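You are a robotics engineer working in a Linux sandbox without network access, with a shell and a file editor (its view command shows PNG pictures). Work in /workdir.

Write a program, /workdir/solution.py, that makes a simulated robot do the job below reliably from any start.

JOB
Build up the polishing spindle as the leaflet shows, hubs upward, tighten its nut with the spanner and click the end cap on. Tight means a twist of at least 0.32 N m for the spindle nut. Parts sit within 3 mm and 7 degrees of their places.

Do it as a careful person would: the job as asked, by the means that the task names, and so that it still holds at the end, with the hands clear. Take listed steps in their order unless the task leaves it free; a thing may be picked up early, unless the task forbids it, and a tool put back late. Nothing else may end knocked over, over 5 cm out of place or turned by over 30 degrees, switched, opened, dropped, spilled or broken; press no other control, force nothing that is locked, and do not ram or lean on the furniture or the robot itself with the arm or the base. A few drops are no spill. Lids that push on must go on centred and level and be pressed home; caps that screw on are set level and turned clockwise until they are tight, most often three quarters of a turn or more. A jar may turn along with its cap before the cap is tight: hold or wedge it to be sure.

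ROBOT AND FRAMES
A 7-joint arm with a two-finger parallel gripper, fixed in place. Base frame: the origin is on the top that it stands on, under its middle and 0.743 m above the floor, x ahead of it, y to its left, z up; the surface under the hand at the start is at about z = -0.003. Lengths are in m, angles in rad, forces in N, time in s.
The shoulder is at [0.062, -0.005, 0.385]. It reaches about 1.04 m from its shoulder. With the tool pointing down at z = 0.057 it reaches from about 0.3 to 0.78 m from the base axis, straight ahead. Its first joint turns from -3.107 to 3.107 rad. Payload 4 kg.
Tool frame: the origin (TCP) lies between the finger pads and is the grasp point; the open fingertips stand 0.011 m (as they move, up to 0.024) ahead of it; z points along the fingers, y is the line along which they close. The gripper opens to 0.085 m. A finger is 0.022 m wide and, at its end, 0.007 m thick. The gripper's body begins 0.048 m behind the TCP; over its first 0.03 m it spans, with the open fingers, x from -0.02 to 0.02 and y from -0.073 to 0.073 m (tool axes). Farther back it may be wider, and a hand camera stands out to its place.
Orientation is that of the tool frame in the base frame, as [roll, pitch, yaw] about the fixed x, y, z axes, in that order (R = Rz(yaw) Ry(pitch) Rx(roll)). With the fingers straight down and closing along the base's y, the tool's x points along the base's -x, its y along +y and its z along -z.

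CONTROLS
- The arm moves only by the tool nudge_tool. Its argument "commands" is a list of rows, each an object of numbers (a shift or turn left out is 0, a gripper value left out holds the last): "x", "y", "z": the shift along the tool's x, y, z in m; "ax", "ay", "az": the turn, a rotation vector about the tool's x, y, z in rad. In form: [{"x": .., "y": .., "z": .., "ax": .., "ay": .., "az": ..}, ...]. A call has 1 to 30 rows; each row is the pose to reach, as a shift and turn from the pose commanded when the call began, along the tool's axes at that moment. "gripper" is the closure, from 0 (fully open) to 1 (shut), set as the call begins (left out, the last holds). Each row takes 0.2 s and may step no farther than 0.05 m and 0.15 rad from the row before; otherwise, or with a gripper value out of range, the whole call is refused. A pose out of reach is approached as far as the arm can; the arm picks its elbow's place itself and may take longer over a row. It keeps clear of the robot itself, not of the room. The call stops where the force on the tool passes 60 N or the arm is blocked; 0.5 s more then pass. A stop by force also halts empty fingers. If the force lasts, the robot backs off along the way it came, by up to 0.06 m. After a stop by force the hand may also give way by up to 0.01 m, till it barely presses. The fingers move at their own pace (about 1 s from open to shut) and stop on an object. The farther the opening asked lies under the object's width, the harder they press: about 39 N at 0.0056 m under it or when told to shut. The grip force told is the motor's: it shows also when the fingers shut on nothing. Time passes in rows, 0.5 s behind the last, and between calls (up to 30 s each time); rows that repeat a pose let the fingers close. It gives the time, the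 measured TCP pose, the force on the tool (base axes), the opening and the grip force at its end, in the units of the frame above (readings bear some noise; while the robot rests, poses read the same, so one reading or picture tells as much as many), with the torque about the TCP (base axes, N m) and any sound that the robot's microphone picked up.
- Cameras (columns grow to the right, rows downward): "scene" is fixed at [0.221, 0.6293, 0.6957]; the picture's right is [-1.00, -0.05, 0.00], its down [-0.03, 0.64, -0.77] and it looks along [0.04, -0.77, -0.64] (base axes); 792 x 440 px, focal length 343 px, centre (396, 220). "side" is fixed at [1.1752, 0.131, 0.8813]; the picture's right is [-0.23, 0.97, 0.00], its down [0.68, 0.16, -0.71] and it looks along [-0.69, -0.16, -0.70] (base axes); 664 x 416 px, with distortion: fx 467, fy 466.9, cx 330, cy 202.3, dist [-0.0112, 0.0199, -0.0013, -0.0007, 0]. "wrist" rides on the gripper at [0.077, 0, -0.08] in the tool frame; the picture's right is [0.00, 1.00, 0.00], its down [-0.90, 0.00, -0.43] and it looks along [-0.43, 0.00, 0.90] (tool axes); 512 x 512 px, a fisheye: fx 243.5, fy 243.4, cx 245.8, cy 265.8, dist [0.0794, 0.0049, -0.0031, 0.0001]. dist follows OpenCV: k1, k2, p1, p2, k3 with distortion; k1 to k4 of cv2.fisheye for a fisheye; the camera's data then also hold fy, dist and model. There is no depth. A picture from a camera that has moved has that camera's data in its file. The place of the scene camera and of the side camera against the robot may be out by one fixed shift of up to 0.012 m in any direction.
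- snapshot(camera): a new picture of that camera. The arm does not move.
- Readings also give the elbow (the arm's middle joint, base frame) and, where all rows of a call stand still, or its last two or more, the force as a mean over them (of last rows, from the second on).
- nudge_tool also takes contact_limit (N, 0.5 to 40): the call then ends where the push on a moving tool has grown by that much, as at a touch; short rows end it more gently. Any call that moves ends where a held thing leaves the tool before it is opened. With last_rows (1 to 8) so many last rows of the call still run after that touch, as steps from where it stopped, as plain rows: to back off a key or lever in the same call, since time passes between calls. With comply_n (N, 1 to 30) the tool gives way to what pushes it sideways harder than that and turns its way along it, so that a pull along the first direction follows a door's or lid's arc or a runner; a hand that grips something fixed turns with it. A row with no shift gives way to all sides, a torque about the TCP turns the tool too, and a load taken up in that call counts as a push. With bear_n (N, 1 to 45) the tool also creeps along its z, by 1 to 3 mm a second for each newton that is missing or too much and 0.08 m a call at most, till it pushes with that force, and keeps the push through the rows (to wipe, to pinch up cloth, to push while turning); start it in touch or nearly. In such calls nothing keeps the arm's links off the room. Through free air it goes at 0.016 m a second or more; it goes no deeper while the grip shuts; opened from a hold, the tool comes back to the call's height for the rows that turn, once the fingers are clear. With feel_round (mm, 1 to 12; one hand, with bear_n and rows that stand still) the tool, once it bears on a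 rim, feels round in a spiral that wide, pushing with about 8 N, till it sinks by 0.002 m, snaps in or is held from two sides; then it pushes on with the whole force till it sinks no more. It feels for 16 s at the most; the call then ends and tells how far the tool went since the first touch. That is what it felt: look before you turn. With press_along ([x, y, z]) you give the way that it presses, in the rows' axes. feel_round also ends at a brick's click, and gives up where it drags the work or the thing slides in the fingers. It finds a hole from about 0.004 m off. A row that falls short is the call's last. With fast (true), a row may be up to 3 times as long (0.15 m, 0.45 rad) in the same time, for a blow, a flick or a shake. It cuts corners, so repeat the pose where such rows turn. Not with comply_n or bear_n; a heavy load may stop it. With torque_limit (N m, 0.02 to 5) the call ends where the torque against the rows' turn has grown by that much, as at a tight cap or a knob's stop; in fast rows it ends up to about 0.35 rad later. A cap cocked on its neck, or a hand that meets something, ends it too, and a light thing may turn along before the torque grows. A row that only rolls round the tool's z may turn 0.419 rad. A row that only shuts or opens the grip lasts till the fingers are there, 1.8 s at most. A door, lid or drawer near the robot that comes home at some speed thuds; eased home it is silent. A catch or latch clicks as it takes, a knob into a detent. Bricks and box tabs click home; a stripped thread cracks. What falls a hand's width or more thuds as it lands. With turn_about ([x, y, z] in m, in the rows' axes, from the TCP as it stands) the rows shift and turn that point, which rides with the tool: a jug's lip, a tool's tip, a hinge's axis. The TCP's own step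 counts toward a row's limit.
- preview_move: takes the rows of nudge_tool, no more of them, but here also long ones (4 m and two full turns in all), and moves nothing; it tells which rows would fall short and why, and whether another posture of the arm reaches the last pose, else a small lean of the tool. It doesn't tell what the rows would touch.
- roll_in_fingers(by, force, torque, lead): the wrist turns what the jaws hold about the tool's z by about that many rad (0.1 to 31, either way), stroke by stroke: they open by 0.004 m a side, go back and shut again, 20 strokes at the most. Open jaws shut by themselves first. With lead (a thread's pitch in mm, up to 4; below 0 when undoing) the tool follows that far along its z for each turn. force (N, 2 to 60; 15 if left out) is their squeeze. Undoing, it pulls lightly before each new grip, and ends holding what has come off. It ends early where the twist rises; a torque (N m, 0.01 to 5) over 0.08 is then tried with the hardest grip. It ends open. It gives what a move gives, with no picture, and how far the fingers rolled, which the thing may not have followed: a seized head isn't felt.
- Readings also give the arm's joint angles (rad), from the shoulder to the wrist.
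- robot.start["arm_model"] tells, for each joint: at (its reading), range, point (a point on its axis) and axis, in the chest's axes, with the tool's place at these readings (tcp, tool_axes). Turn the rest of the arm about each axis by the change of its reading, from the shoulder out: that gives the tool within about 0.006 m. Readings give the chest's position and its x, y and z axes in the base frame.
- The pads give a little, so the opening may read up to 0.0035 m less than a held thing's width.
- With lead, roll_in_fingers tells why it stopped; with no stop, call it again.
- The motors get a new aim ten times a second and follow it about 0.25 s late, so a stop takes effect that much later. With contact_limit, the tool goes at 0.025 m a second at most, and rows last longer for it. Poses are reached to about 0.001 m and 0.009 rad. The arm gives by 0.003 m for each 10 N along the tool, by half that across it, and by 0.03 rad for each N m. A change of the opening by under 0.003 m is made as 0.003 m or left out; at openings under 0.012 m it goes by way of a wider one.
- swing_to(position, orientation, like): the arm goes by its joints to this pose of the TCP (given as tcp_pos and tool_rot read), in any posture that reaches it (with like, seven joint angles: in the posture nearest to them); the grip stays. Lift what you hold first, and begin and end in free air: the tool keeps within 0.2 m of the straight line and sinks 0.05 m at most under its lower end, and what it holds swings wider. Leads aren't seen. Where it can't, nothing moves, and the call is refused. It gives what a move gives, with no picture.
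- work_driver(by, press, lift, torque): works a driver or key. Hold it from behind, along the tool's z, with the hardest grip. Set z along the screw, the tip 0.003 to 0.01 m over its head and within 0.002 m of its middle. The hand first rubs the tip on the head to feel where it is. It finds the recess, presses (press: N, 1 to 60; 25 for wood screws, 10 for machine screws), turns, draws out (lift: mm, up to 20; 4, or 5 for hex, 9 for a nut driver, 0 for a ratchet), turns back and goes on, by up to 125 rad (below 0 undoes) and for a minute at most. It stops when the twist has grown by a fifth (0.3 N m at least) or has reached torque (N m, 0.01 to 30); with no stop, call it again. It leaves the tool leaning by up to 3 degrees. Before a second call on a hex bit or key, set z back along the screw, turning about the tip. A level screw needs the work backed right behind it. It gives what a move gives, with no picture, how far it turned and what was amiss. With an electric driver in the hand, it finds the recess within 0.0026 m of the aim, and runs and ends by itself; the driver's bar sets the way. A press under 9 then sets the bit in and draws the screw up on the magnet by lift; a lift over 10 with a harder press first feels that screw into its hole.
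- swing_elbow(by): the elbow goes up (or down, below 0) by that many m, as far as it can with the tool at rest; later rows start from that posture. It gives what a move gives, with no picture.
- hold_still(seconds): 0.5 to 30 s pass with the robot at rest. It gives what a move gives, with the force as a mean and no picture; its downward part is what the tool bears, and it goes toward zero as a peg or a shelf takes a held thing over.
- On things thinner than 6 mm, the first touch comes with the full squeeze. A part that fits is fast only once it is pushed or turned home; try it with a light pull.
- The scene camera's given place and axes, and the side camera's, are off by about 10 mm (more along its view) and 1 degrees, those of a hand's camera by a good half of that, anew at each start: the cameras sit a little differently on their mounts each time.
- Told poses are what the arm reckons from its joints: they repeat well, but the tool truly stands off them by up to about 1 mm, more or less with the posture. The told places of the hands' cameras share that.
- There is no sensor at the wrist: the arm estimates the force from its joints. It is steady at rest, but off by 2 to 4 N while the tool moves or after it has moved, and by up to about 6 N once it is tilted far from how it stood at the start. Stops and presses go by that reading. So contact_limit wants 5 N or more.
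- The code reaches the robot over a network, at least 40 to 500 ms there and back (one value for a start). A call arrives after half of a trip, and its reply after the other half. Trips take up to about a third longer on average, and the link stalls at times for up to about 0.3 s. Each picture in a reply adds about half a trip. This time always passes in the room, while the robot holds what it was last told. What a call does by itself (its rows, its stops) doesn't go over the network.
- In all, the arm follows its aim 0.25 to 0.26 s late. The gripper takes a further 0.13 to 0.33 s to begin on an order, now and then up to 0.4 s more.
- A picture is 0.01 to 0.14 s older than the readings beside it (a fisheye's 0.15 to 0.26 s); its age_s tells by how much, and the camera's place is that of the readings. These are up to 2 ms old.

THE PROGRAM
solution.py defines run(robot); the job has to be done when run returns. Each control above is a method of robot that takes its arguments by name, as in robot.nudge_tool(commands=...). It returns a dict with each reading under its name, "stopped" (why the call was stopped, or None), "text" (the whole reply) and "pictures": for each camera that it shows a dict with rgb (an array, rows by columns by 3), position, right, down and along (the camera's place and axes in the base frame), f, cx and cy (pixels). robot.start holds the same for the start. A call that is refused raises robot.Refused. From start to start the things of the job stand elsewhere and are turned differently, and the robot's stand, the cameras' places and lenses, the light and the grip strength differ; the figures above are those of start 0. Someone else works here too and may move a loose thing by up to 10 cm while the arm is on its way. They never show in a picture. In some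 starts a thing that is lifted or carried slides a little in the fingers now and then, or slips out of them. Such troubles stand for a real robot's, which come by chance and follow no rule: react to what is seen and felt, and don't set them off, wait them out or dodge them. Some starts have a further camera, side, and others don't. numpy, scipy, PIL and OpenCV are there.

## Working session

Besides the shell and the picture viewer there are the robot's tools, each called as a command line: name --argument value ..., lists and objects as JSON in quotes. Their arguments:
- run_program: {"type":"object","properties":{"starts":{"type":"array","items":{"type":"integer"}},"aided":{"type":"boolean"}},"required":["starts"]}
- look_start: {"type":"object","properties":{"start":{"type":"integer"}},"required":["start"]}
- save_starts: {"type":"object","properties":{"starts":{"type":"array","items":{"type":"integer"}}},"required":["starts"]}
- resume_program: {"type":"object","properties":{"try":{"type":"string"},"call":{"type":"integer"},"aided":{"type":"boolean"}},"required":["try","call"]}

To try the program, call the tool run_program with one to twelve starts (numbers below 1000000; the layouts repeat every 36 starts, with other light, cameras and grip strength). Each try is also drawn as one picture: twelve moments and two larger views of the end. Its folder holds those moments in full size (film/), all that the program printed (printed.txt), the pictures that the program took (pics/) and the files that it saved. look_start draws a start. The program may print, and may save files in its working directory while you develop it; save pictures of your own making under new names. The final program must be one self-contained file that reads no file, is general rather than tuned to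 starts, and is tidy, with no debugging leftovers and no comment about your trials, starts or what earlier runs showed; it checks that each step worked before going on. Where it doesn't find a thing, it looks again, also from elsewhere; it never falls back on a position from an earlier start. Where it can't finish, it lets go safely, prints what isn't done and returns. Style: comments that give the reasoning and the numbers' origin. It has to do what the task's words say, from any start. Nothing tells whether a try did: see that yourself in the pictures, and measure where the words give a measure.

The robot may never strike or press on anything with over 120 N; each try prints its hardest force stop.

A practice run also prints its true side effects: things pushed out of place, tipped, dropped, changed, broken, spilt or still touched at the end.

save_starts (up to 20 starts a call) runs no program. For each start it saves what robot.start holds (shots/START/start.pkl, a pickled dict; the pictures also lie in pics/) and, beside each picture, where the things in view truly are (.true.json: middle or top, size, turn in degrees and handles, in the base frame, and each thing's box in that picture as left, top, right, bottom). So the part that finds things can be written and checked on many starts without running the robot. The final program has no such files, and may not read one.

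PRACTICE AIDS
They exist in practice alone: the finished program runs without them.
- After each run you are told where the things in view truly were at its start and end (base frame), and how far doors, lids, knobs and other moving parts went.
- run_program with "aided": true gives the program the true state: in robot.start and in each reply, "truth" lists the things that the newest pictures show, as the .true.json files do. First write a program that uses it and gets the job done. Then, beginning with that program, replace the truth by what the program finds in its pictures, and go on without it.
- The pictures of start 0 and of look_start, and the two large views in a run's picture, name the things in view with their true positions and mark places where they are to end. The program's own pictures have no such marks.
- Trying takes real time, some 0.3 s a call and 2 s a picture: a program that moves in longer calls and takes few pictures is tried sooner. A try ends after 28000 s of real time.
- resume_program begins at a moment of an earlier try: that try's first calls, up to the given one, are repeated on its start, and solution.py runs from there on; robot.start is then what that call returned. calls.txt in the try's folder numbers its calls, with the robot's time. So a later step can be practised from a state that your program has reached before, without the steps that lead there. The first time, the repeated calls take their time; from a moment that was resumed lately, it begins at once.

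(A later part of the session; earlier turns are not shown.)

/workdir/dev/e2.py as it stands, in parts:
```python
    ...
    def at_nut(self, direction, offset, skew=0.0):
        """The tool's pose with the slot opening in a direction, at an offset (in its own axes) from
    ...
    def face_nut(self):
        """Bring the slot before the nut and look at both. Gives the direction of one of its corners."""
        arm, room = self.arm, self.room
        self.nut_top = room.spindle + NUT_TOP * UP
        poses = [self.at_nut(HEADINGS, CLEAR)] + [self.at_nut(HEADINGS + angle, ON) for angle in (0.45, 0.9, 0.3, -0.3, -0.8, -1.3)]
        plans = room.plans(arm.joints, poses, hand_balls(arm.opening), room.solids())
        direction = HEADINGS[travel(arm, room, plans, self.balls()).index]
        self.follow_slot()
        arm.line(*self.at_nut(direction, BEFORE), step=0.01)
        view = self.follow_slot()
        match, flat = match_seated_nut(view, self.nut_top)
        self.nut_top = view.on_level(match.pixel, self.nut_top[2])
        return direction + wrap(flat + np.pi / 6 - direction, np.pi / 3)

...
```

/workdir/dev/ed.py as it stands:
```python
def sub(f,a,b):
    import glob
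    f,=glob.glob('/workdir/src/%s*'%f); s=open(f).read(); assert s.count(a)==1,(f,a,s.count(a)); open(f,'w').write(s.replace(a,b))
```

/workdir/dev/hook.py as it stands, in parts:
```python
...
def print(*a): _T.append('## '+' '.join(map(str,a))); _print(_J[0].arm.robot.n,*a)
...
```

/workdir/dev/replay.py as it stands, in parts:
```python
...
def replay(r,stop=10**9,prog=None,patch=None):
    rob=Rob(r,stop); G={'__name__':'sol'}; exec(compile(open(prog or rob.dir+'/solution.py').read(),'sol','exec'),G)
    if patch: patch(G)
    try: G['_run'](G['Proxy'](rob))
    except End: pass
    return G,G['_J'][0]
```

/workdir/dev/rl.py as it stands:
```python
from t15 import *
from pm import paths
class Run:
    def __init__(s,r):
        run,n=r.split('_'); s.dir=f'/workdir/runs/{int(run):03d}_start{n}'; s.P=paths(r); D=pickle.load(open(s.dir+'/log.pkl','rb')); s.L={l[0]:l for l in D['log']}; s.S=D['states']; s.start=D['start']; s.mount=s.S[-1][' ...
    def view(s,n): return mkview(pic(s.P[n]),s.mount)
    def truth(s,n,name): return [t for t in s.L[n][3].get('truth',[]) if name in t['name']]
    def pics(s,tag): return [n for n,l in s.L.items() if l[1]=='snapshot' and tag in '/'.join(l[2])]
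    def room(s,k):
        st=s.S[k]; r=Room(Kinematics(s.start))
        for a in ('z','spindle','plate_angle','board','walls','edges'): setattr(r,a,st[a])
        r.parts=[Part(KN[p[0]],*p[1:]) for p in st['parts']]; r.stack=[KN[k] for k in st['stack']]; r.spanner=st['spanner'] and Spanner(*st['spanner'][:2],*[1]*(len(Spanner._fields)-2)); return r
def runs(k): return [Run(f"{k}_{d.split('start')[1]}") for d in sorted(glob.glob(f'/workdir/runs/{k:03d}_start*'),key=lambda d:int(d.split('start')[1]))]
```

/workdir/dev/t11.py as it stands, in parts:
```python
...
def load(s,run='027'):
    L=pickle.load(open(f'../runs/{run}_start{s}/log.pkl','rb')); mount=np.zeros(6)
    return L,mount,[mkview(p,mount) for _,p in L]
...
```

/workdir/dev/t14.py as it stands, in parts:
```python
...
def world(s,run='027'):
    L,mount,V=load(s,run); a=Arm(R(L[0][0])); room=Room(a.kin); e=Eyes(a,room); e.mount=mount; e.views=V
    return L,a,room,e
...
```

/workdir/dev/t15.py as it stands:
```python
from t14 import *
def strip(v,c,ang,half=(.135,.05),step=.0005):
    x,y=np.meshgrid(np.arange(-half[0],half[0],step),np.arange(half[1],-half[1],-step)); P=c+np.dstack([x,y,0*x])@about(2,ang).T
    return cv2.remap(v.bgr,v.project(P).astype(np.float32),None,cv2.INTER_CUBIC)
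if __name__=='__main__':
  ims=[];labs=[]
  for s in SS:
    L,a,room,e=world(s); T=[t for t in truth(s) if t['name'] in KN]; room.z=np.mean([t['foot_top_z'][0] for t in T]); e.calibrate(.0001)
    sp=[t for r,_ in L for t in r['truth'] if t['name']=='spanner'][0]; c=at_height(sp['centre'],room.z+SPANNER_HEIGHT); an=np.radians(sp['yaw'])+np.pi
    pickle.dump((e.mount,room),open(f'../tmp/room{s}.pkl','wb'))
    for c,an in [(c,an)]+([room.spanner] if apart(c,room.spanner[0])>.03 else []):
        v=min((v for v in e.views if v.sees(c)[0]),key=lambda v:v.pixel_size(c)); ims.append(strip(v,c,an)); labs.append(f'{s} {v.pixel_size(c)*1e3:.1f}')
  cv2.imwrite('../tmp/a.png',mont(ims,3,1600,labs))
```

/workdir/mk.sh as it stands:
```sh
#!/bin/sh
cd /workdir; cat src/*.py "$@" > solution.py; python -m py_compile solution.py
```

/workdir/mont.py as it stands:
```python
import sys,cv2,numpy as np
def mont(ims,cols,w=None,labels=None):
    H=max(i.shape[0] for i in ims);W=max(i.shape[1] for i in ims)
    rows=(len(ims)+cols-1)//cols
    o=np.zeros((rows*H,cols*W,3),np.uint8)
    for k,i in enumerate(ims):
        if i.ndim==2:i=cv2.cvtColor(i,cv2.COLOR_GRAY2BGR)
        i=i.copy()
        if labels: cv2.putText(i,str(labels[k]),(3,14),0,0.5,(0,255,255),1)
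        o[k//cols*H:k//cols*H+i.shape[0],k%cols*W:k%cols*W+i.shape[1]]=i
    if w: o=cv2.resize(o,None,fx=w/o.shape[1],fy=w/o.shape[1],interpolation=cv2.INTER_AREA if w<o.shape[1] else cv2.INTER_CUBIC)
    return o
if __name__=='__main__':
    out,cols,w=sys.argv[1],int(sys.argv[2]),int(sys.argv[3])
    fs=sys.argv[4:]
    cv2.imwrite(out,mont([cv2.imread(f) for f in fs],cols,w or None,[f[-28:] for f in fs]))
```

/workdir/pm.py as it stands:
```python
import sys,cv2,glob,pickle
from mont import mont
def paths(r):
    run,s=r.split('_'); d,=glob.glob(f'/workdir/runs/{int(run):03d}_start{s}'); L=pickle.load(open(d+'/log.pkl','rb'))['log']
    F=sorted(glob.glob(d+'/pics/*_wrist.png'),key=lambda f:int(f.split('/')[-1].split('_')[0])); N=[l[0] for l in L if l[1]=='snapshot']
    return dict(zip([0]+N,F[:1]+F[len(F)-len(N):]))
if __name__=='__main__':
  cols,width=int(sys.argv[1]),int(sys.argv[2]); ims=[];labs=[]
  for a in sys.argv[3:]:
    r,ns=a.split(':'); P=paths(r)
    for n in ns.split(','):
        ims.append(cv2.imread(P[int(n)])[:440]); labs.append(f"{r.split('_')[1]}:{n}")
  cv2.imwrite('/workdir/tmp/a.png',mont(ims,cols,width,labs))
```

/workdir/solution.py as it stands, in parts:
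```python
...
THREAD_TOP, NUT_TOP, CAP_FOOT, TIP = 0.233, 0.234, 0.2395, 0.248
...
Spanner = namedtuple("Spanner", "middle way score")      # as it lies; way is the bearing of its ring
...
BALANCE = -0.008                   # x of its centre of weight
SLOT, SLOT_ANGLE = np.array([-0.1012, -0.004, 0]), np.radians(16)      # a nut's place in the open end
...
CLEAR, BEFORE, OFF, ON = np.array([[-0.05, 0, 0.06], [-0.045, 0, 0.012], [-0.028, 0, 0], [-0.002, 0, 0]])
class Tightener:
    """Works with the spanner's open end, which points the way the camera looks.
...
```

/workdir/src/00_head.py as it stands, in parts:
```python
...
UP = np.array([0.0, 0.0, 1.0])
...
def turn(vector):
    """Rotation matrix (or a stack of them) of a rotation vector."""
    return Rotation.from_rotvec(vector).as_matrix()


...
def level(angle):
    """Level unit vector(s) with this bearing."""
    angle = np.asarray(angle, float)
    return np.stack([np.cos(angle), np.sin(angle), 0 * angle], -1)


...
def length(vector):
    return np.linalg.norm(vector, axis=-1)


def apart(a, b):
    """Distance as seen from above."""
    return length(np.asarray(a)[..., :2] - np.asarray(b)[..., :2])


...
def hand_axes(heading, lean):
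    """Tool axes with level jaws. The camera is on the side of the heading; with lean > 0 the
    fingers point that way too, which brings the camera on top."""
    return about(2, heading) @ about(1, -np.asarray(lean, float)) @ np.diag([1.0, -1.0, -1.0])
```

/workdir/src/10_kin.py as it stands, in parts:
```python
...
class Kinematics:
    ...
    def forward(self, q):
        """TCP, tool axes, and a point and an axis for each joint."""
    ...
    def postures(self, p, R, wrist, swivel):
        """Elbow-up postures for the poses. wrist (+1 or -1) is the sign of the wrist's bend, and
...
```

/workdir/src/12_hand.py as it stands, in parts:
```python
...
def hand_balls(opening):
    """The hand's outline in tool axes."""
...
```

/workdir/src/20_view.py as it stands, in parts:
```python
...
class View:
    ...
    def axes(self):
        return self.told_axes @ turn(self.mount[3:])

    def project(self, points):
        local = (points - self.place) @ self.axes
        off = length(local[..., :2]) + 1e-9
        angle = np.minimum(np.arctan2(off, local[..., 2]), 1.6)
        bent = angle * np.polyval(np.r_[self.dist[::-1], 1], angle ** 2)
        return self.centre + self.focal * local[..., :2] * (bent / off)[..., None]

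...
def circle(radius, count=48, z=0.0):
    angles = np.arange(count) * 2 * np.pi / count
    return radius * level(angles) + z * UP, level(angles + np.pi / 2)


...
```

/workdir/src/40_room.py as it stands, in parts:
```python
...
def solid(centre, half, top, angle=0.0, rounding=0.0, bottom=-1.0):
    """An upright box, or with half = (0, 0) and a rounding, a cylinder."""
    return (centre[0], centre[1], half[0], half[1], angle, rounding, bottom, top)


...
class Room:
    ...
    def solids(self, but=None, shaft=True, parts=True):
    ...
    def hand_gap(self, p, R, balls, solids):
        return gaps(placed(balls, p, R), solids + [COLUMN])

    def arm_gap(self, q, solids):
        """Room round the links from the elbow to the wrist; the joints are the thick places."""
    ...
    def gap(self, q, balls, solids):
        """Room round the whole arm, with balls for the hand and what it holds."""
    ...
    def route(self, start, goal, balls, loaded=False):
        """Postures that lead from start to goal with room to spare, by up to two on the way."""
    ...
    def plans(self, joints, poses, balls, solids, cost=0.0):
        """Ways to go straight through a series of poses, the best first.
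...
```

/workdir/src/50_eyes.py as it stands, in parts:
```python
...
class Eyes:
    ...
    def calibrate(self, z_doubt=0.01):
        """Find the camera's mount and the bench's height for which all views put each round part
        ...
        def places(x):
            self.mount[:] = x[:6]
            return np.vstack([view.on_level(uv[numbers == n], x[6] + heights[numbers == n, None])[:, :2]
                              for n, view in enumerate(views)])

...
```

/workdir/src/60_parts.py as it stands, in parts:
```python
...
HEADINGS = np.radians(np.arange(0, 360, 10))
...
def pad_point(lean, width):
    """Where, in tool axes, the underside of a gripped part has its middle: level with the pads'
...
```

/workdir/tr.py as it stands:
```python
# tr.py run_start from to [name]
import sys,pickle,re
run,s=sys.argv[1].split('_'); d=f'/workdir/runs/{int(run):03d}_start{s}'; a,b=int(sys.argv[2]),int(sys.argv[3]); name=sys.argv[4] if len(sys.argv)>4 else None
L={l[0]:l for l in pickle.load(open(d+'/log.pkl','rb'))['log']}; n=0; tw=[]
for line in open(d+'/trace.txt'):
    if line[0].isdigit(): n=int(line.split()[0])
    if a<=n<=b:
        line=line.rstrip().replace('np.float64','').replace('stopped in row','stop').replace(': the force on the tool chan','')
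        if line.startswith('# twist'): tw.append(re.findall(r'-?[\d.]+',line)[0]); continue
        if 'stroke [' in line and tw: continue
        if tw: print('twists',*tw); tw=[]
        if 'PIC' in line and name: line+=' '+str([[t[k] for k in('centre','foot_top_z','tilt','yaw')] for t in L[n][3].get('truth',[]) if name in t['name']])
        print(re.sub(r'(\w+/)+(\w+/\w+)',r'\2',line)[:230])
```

```bash
cd /workdir; grep thud runs/035_start23/trace.txt; sed -n 262,268p runs/035_start22/calls.txt | cut -c1-400; python pm.py 3 1536 35_19:393,398,410 35_23:374,380,416; cd dev; cat > t47.py <<'E'
from replay import *
def patch(G):
    g=G['travel']
    def travel(arm,room,plans,load=None):
        try: return g(arm,room,plans,load)
        except G['Trouble'] as e:
            if 'clear' in str(e):
                B=G['hand_balls'](arm.opening); B=B if load is None else np.vstack([B,load]); print(len(plans),plans[:3],arm.joints,room.gap(np.array([arm.joints]+[p.posture for p in plans[:5]]),B,room.solids())); pickle.dump((arm.joints,[p.posture for p in plans[:5]],B),open('../tmp/route.pkl','wb'))
            raise
    G['travel']=travel
G,job=replay('35_23',406,patch=patch)
E
time python t47.py
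```

```text
158 338 carry/travel/swing/swing_toward [568.7 -19.0 251.0] F[1 -0 0] o42.1 the held thing left the tool; the commanded p heard: thud
262 498.9 s swing_to
263 500.0 s swing_to
264 501.2 s swing_to
265 502.1 s nudge_tool
266 503.3 s swing_to
267 504.5 s swing_to
268 505.7 s swing_to
158 Trying to put on the flange (step 7): it slipped out of the fingers.
226 Trying to put on the spacer (step 10): the spacer is not where it was seen.
297 Trying to put on the flange (step 13): it slipped out of the fingers.
383 Trying to tighten the nut and put the spanner back: there is no room to lift the spanner.
0 [] [ 0.414  0.939 -0.723  1.698  0.382  1.414  2.649] [0.0535]
405 Trying to tighten the nut and put the spanner back: there is no clear way for the arm.
real	1m21.548s
user	0m58.935s
sys	0m1.643s
```

View /workdir/tmp/a.png

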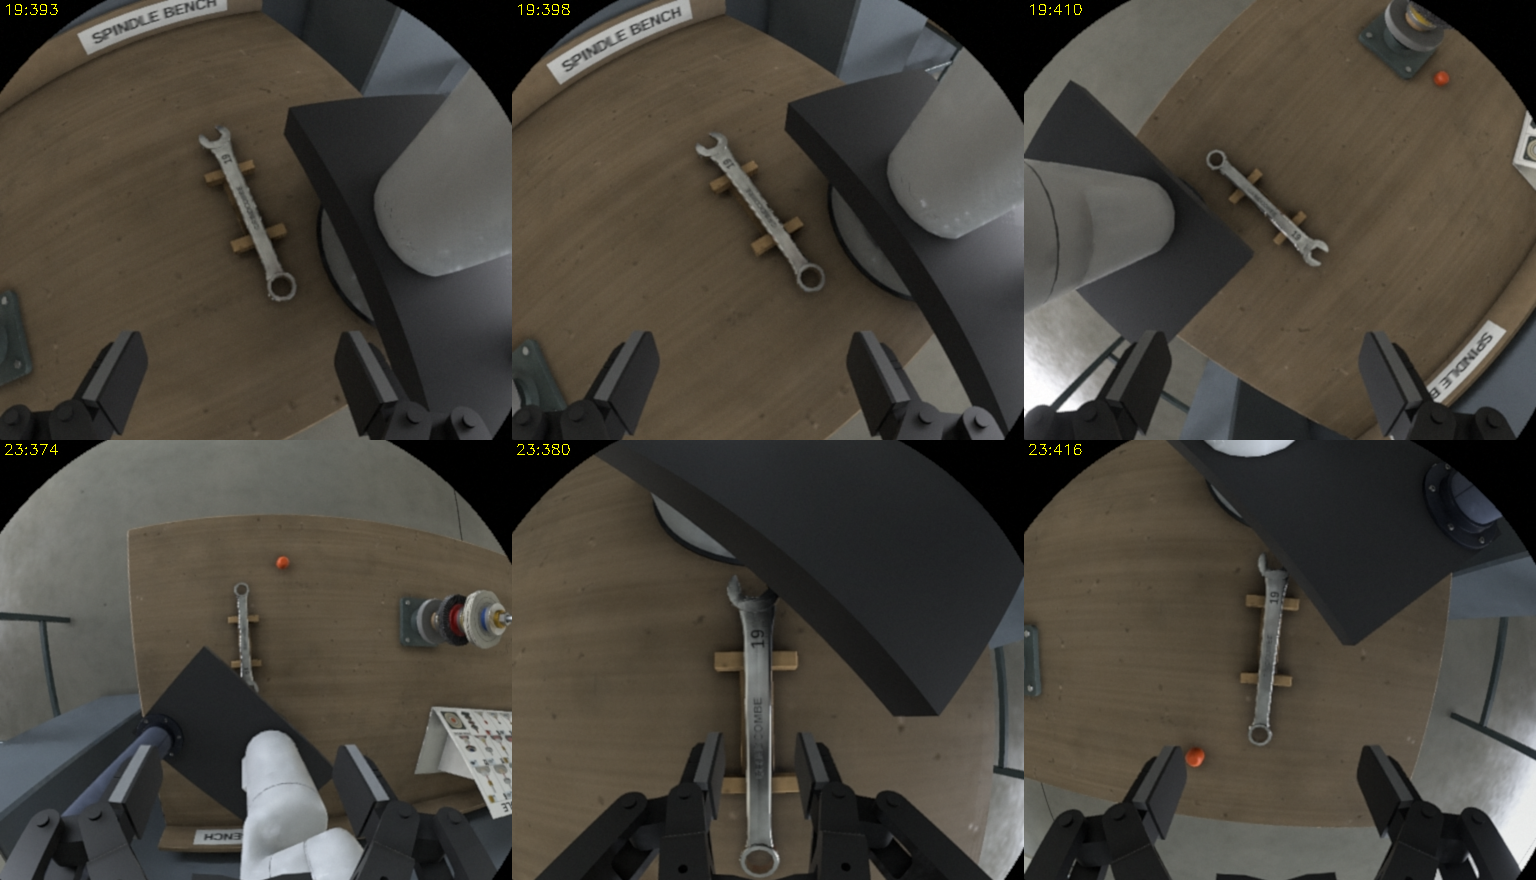

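```bash
cd /workdir; ./mk.sh; cd dev; cat > t48.py <<'E'
from rl import *
ims=[]
for name,n in (('31_11',36),('35_23',416),('35_23',374),('35_19',398),('31_11',8),('35_22',0)):
    r=Run(name)
    if n==0: n=min(r.pics('survey'),key=lambda n:length(r.view(n).project(np.array([-.05,.17,.113]))-[246,200]))
    v=r.view(n); im=v.bgr.copy()
    def dr(P,c):
        for u in v.project(np.array(P)): cv2.circle(im,tuple(u.astype(int)),1,c,-1)
    dr(circle(.04)[0]+[-.05,.17,.113],(0,0,255)); dr(np.linspace([-.05,.17,.113],[-.05,.17,.7],30),(0,255,255)); dr(circle(.1)[0]+[.04,0,r.z],(255,0,0))
    C=np.array([[-.087,-.137,.113],[.127,-.137,.113],[.127,.213,.113],[-.087,.213,.113]])
    for i in range(4): dr(np.linspace(C[i-1],C[i],25),(0,255,0))
    ims.append(im[:440])
cv2.imwrite('../tmp/a.png',mont(ims,3,1536))
def feas(room,lying):
    kin=room.kin
    for roll in (-.7,-.5,-.35,-.2,0,.2,.35,.5,.7):
        leans=np.array([0,.2,.35,.5,.7,.9]); R=turn(roll*level(lying.way))@hand_axes(lying.way+np.pi+0*leans,leans)
        p=lying.middle-np.einsum("nij,nj->ni",R,pad_point(leans,0.018))-.005*UP
        g=room.hand_gap(p,R,hand_balls(.028),room.solids(lying,parts=False))
        a=np.max([np.where(ok,room.arm_gap(q,room.solids(lying,parts=False)),-1) for q,ok in [kin.postures(p,R,w,s) for w in(1,-1) for s in(0,.6,-.6)]],0)
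        print(roll,(g*1e3).round(),(a*1e3).round())
room=Run('35_19').room(16); feas(room,room.spanner)
L,a,room,e=world(3); T=[t for t in truth(3) if t['name'] in KN]; room.z=np.mean([t['foot_top_z'][0] for t in T]); e.calibrate(.0001)
sp=[t for r,_ in L for t in r['truth'] if t['name']=='spanner'][0]; print(sp,room.board,room.spindle); feas(room,Spanner(np.array(sp['centre']),np.radians(sp['yaw'])+np.pi,1))
E
python t48.py
```

```text
-0.7 [-35. -36. -43. -43. -43. -43.] [-1000. -1000. -1000. -1000. -1000.   -17.]
-0.5 [-18. -43. -43. -43. -43. -43.] [-1000. -1000. -1000. -1000. -1000. -1000.]
-0.35 [-13. -43. -43. -43. -43. -36.] [-1000. -1000. -1000. -1000. -1000. -1000.]
-0.2 [-13. -35. -43. -38. -23. -21.] [-1000. -1000. -1000. -1000. -1000. -1000.]
0 [-13. -13. -13. -13. -13. -13.] [-1000. -1000. -1000. -1000. -1000. -1000.]
0.2 [ -6.  -6.  -7.  -8. -10. -13.] [-1000. -1000. -1000. -1000. -1000.    77.]
0.35 [ 7.  7.  6.  4.  1. -5.] [-1000. -1000. -1000. -1000.   107.    93.]
0.5 [21. 20. 19. 17. 13.  4.] [133. 128. 136. 140. 139. 109.]
0.7 [40. 39. 37. 35. 28. 18.] [ 68.  63.  76. 101. 147. 117.]
{'name': 'spanner', 'centre': [0.944, 0.145, 0.013], 'size': [0.233, 0.04, 0.011], 'yaw': 88.0, 'tilt': 2, 'foot_top_z': [0.006, 0.019], 'handles': [[0.945, 0.146, 0.013]]} (array([ 0.216,  0.308, -0.002]), np.float64(1.3366370614359173)) [ 0.5337  0.0936 -0.002 ]
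-0.7 [340. 340. 341. 341. 341. 339.] [-1000. -1000. -1000. -1000. -1000. -1000.]
-0.5 [335. 336. 337. 337. 332. 325.] [-1000. -1000. -1000. -1000. -1000. -1000.]
-0.35 [329. 328. 327. 324. 319. 314.] [-1000. -1000. -1000. -1000. -1000. -1000.]
-0.2 [315. 314. 313. 311. 307. 303.] [-1000. -1000. -1000. -1000. -1000. -1000.]
0 [297. 296. 296. 294. 293. 291.] [-1000. -1000. -1000. -1000. -1000. -1000.]
0.2 [280. 280. 280. 280. 279. 279.] [-1000. -1000. -1000. -1000. -1000. -1000.]
0.35 [266. 261. 265. 266. 267. 268.] [-1000. -1000. -1000. -1000. -1000. -1000.]
0.5 [225. 219. 225. 240. 255. 259.] [-1000.    37. -1000. -1000. -1000. -1000.]
0.7 [176. 169. 178. 197. 226. 229.] [   68.    79.    93.   103.    86. -1000.]
```

View /workdir/tmp/a.png

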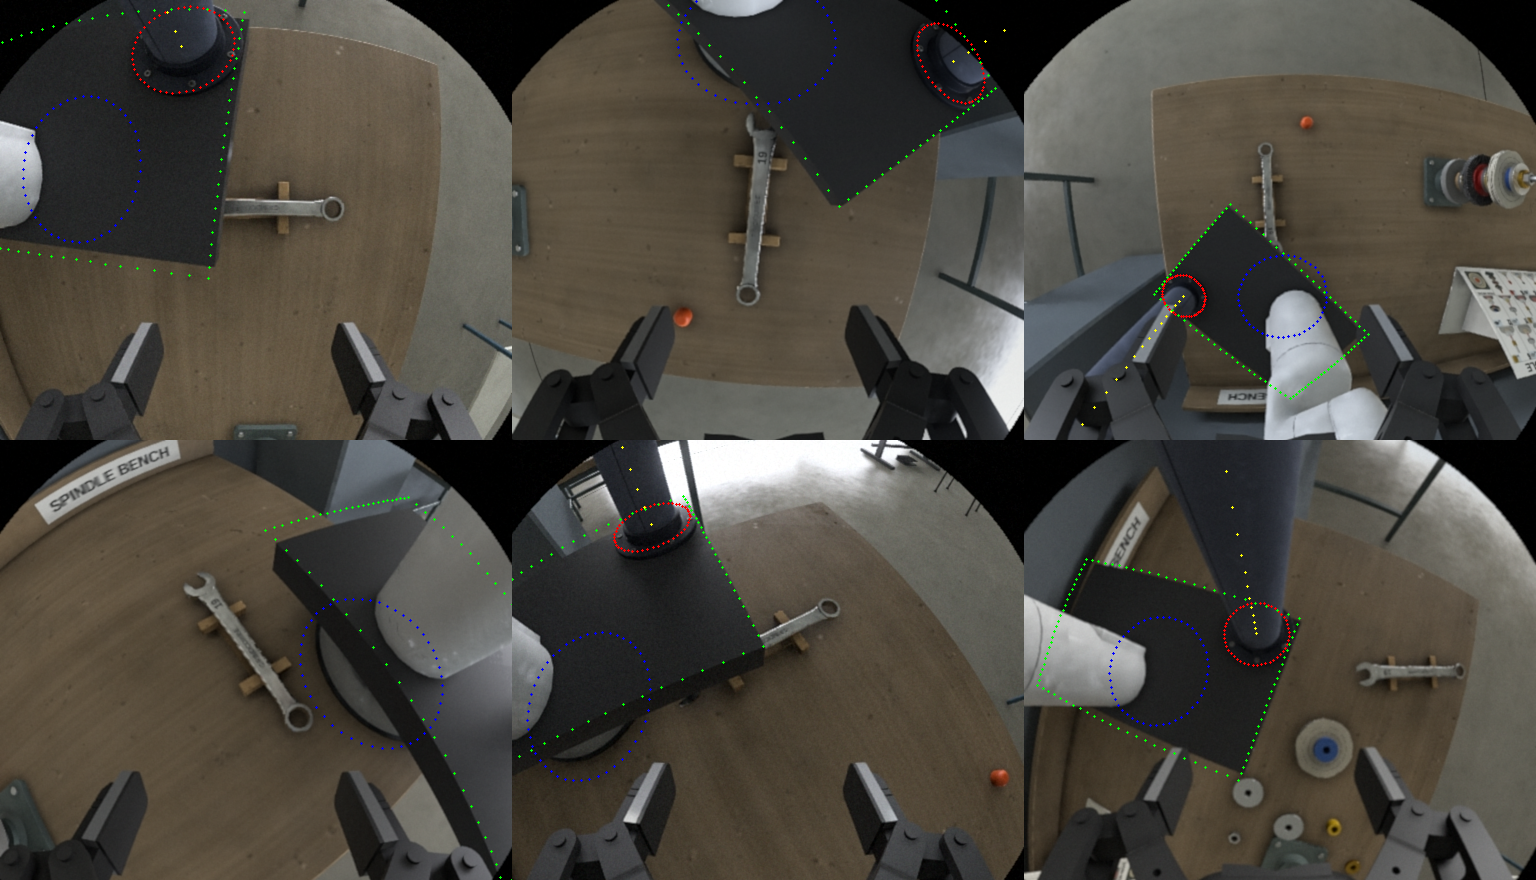

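```bash
cd /workdir; python - <<'E'
import pickle,glob,numpy as np
for d in sorted(glob.glob('runs/03[05]_*')):
    D=pickle.load(open(d+'/log.pkl','rb')); seen=[]
    for l in D['log']:
        for t in (l[3].get('truth',[]) if l[1]=='snapshot' else []):
            if 'spanner' in t['name'] and t['name']!='spanner' and (not seen or seen[-1][1]!=t['centre']): seen.append((l[0],t['centre'],t['yaw'])); T=t
    print(d[5:],seen)
print(T)
print({t['name'] for l in D['log'] for t in l[3].get('truth',[])})
E
```

```text
030_start0 [(22, [0.129, 0.289, 0.003], -141.0)]
030_start10 [(26, [0.415, 0.082, -0.003], 152.0)]
030_start11 [(22, [0.073, 0.234, 0.002], -81.0)]
030_start14 [(309, [0.139, 0.262, -0.002], -72.0)]
030_start17 [(25, [0.155, -0.176, 0.005], -98.0)]
030_start2 []
030_start4 [(220, [0.09, 0.277, -0.001], -87.0)]
030_start5 [(27, [0.135, 0.254, -0.002], -123.0)]
030_start6 [(25, [0.256, 0.295, 0.003], -135.0), (531, [0.255, 0.295, 0.003], -136.0)]
030_start7 [(148, [0.235, 0.169, -0.001], -133.0)]
030_start8 [(27, [0.23, 0.272, -0.001], -155.0)]
030_start9 []
035_start12 [(186, [0.146, 0.275, 0.005], -116.0)]
035_start13 [(22, [0.264, 0.013, -0.001], -146.0)]
035_start15 [(26, [0.017, 0.265, -0.003], -85.0), (427, [0.016, 0.265, -0.003], -85.0)]
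035_start16 [(22, [0.202, 0.141, 0.0], -160.0)]
035_start18 [(26, [0.147, 0.338, 0.002], -106.0)]
035_start19 [(25, [0.172, -0.103, 0.003], -88.0)]
035_start20 [(130, [0.144, 0.311, 0.006], -121.0)]
035_start21 [(300, [0.119, 0.288, -0.004], -63.0)]
035_start22 []
035_start23 [(25, [0.173, 0.171, 0.004], -133.0)]
035_start24 [(245, [0.17, 0.266, -0.001], -113.0)]
035_start25 [(25, [0.247, 0.267, 0.005], -147.0)]
{'name': 'spanner rest', 'centre': [0.247, 0.267, 0.005], 'size': [0.102, 0.06, 0.012], 'yaw': -147.0, 'tilt': 0, 'foot_top_z': [-0.001, 0.011]}
{'flange', 'felt wheel', 'leaflet', 'mop wheel', 'end cap', 'spanner rest', 'spacer', 'spindle nut', 'shaft collar', 'brush wheel', 'thrust washer', 'spanner'}
```

```bash
cd /workdir/dev; cat > e3.py <<'E'
from ed import sub
sub('40','''solid((0.04, 0), (0, 0), 0.08, rounding=0.1)''','''solid((0.04, 0), (0, 0), 0.08, rounding=0.088)''')
sub('40','''solid((0.02, 0.038), (0.107, 0.175), 0.113, bottom=0.07)''','''solid((0.02, 0.039), (0.105, 0.176), 0.113, bottom=0.07)''')
sub('40','''        """Room round the links from the elbow to the wrist; the joints are the thick places."""
        points = self.kin.forward(q)[2]
        shares = np.linspace(0, 1, 9)
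        centres = points[:, 3, None] + shares[:, None] * (points[:, 5] - points[:, 3])[:, None]
        radii = np.interp(shares, [0, 0.25, 0.5, 0.7, 1], [0.072, 0.065, 0.048, 0.045, 0.058])
''','''        """Room round the arm's links. The joints are the forearm's thick places; the upper arm
        can only meet the stand's pole, whose solid is as wide as its foot."""
        points = self.kin.forward(q)[2]
        centres = np.hstack([np.linspace(points[:, 1], points[:, 3], 15, axis=1)[:, 5:11],
                             np.linspace(points[:, 3], points[:, 5], 9, axis=1)])
        radii = np.array([0.02] * 6 + [0.072, 0.068, 0.065, 0.056, 0.048, 0.046, 0.047, 0.053, 0.058])
''')
E
python e3.py; ../mk.sh; cat > t49.py <<'E'
from rl import *
class A: pass
for name in ('35_23','35_22','35_19','35_12','30_11'):
  r=Run(name); room=r.room(min(15,len(r.S)-1)); room.spanner=None; kin=room.kin; print(name,apart(room.spindle,kin.shoulder))
  for lean in (.3,.5,.7,.95):
    R=hand_axes(np.pi,lean); p=BALANCE*level(0)-.008*UP-R@pad_point(lean,.018)
    t=Tightener(A(),room,None); t.side=1; t.axes=R.T; t.slot=(-p)@R+t.axes@SLOT; t.nut_top=room.spindle+NUT_TOP*UP
    out=[]
    for AN in ((0.45, 0.9, 0.3, -0.3, -0.8, -1.3),(.45,.9,.45,0,-.45,-.9,-1.3),(0.35,0,-.35,-.7)):
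      poses=[t.at_nut(HEADINGS,CLEAR)]+[t.at_nut(HEADINGS+a,ON) for a in AN]
      pl=room.plans(r.S[-1]['joints'],poses,hand_balls(.018),room.solids()); out.append((len(pl),round(float(pl[0].cost),1) if pl else None))
    print(lean,out)
E
python t49.py; cd ..; python tr.py 35_20 340 560 nut | grep -v "swing\|face_nut \[" | cut -c1-200 | head -60
```

```text
35_23 0.44499243133492994
0.3 [(51, 0.6), (67, 0.6), (126, 0.1)]
0.5 [(21, 1.6), (21, 1.6), (72, 0.2)]
0.7 [(0, None), (0, None), (47, 0.3)]
0.95 [(0, None), (0, None), (13, 1.4)]
35_22 0.4298260292592033
0.3 [(37, 1.4), (43, 1.4), (102, 0.7)]
0.5 [(14, 2.2), (15, 2.2), (54, 0.7)]
0.7 [(0, None), (0, None), (31, 0.9)]
0.95 [(0, None), (0, None), (7, 1.8)]
35_19 0.4824417921040219
0.3 [(67, 0.7), (79, 0.7), (113, 0.2)]
0.5 [(61, 1.9), (64, 1.9), (102, 0.4)]
0.7 [(0, None), (0, None), (40, 0.6)]
0.95 [(0, None), (0, None), (19, 1.5)]
35_12 0.3699200304513305
0.3 [(25, 1.1), (25, 1.1), (85, 0.2)]
0.5 [(17, 1.2), (17, 1.3), (68, 0.2)]
0.7 [(3, 2.5), (3, 2.5), (49, 0.2)]
0.95 [(0, None), (0, None), (20, 1.2)]
30_11 0.5243837806222562
0.3 [(68, 0.3), (69, 0.3), (103, 0.3)]
0.5 [(27, 1.8), (30, 1.8), (77, 0.3)]
0.7 [(0, None), (0, None), (37, 0.6)]
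0.95 [(0, None), (0, None), (10, 1.6)]
340 777 run_nut_down [446.9 26.4 247.6] F[0 1 1] o29.3 the twist at the wrist rose to the torque ask fingers rolled: 7.313
341 778 run_nut_down/jaws [446.8 26.4 247.5] F[0 1 2] o40.0
342 780 back_off/shift [447.1 26.4 307.7] F[1 1 -0] o40.0
344 PIC height_on_spindle/picture [[[0.447, 0.027, 0.229], [0.224, 0.234], 0, 153.0]]
# top_of_stack ('spindle nut', (-0.0017875220144325243))
# persist ('run the nut down', True, 344)
345 782 look/jaws [446.7 26.8 307.3] F[1 -0 0] o85.3
349 PIC look/picture [[[0.447, 0.027, 0.229], [0.224, 0.234], 0, 153.0]]
# find_spanner Spanner(middle=array([0.1425, 0.3124, 0.0142]), way=(1.0079276430267252), score=(0.4012859249964368))
350 796 take/jaws [240.9 265.4 191.8] F[0 -0 1] o35.2
353 PIC take/picture [[[0.447, 0.027, 0.229], [0.224, 0.234], 0, 153.0]]
354 802 tighten/take [141.0 310.0 50.4] F[2 -0 0] o35.2
355 804 tighten/take [141.2 309.5 32.4] F[1 -0 0] o35.2
356 805 take/jaws [140.7 310.1 32.7] F[0 -0 1] o18.5
357 806 tighten/take [141.0 309.8 52.7] F[0 -0 -2] o18.5
358 808 tighten/take [120.2 344.8 52.2] F[0 -1 -2] o18.5
359 811 tighten/take [120.9 344.5 192.5] F[1 0 -1] o18.5
364 PIC follow_slot/picture [[[0.447, 0.027, 0.229], [0.224, 0.234], 0, 153.0]]
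# follow_slot slot[-94.9 -4.1 0.0] side 1 pitch 1.1 yaw -86.4 true yaw -85.0 tilt 2 dc[1.2 -0.8 -0.4] ft[-6.4 5.6]
367 PIC follow_slot/picture [[[0.447, 0.027, 0.229], [0.224, 0.234], 0, 153.0]]
# follow_slot slot[-94.8 -4.1 0.0] side 1 pitch 0.1 yaw -86.6 true yaw -85.0 tilt 2 dc[1.5 -0.0 -0.7] ft[-8.7 7.3]
# face_nut 32.7 33.0 [0.8 -1.0 234.0]
368 831 stroke/engage [362.6 126.6 249.1] F[1 0 -0] o18.5
369 838 stroke/engage [409.0 135.2 249.1] F[-7 10 1] o18.5
370 841 stroke/engage [408.8 133.8 249.4] F[-11 19 -1] o18.7
twists -0.15 -0.07 -0.19 -0.16 -0.04 -0.12 0.02 0.01 -0.44 -0.09 -0.36 -0.51 -0.44 -0.2 -0.02 -0.3 -0.14 -0.34 0.06 -0.23 -0.18 -0.11 -0.09 -0.18 -0.08 -0.41 -0.48 -0.25 -0.03 -0.36 -0.11 0.05 -0.19 -
412 PIC follow_slot/picture [[[0.447, 0.027, 0.229], [0.224, 0.234], 0, 88.0]]
# follow_slot slot[-93.7 -4.0 0.0] side 1 pitch -0.0 yaw -86.7 true yaw -85.0 tilt 1 dc[1.2 -0.9 -0.0] ft[-8.0 8.0]
415 PIC follow_slot/picture [[[0.447, 0.027, 0.229], [0.224, 0.234], 0, 88.0]]
# follow_slot slot[-93.7 -4.0 0.0] side 1 pitch -0.2 yaw -86.1 true yaw -85.0 tilt 1 dc[0.9 -0.5 -0.8] ft[-8.8 7.2]
# face_nut 28.4 28.0 [0.7 -0.8 234.0]
416 897 stroke/engage [371.4 132.4 248.1] F[1 1 -2] o18.5
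417 904 stroke/engage [418.9 131.1 248.0] F[2 -0 1] o18.5
418 907 stroke/engage [419.7 123.7 247.9] F[-1 1 -2] o18.5
twists -0.1 0.17 0.11 0.08 -0.21 -0.33 -0.4 -0.44 -0.31 -0.23 -0.16 -0.39 -0.16 -0.46 -0.02 -0.09 0.05 -0.2 -0.28 -0.12 0.1 -0.03 0.21 0.23 0.22 0.17 0.09 -0.19 -0.41 -0.27 -0.26 -0.46 -0.08 0.23 -0.1
460 PIC follow_slot/picture [[[0.447, 0.027, 0.229], [0.224, 0.233], 0, 49.0]]
# follow_slot slot[-93.8 -4.0 0.0] side 1 pitch -0.2 yaw -86.6 true yaw -85.0 tilt 2 dc[1.8 -0.9 -0.3] ft[-9.3 8.7]
463 PIC follow_slot/picture [[[0.447, 0.027, 0.229], [0.224, 0.233], 0, 49.0]]
# follow_slot slot[-93.3 -4.0 0.0] side 1 pitch -0.5 yaw -85.3 true yaw -84.0 tilt 2 dc[1.6 -0.4 -0.9] ft[-10.0 8.0]
# face_nut 45.4 49.0 [0.2 -0.9 234.0]
464 964 stroke/engage [344.1 105.9 249.0] F[1 1 -1] o18.5
465 970 stroke/engage [389.0 118.3 248.3] F[-1 -1 0] o18.5
466 974 stroke/engage [392.5 111.2 248.9] F[1 1 -1] o18.5
twists -0.33 -0.12 0.01 -0.14 -0.06 -0.05 0.03 -0.13 -0.1 0.21 -0.13 -0.32 0.02 -0.02 -0.04 -0.04 0.17 -0.23 -0.15 -0.0 0.09 -0.24 -0.12 -0.03 -0.24 -0.13 0.07 0.26 0.46 0.16 0.27 0.16 0.03 0.17 0.25 
508 PIC follow_slot/picture [[[0.447, 0.027, 0.228], [0.224, 0.233], 0, 7.0]]
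# follow_slot slot[-94.2 -4.0 0.0] side 1 pitch -0.6 yaw -85.7 true yaw -84.0 tilt 2 dc[1.8 -0.8 -0.8] ft[-10.8 9.2]
511 PIC follow_slot/picture [[[0.447, 0.027, 0.228], [0.224, 0.233], 0, 7.0]]
# follow_slot slot[-94.3 -4.0 0.0] side 1 pitch -0.4 yaw -85.7 true yaw -84.0 tilt 2 dc[2.1 -0.3 -0.6] ft[-9.7 8.3]
# face_nut 6.8 7.0 [0.9 -0.4 234.0]
512 1028 stroke/engage [415.0 152.2 248.9] F[0 -0 -2] o18.5
513 1034 stroke/engage [459.2 133.6 249.2] F[0 -2 -4] o18.5
514 1038 stroke/engage [457.2 126.1 248.4] F[-2 -1 -1] o18.5
twists 0.11 -0.16 0.01 0.51 0.29 0.16 0.11 0.22 -0.02 0.0 0.04 0.21 0.46 0.4 0.58 0.52 0.3 0.61 0.83 1.2 1.61
539 PIC follow_slot/picture [[[0.447, 0.027, 0.228], [0.224, 0.233], 0, -10.0]]
# follow_slot slot[-97.3 -4.2 0.0] side 1 pitch 0.1 yaw -118.8 true yaw -117.0 tilt 2 dc[1.8 -0.6 -1.8] ft[-10.8 8.2]
544 1087 tighten/put_back [122.5 348.0 52.2] F[-0 0 1] o18.0
545 1089 tighten/put_back [142.7 314.5 52.5] F[-2 -2 -2] o18.0
546 1091 tighten/put_back [143.2 314.0 33.6] F[0 -1 2] o18.0
547 1092 put_back/jaws [142.2 313.6 32.6] F[-1 -1 3] o35.5
548 1093 put_back/shift [142.7 312.9 52.2] F[0 1 0] o35.5
```

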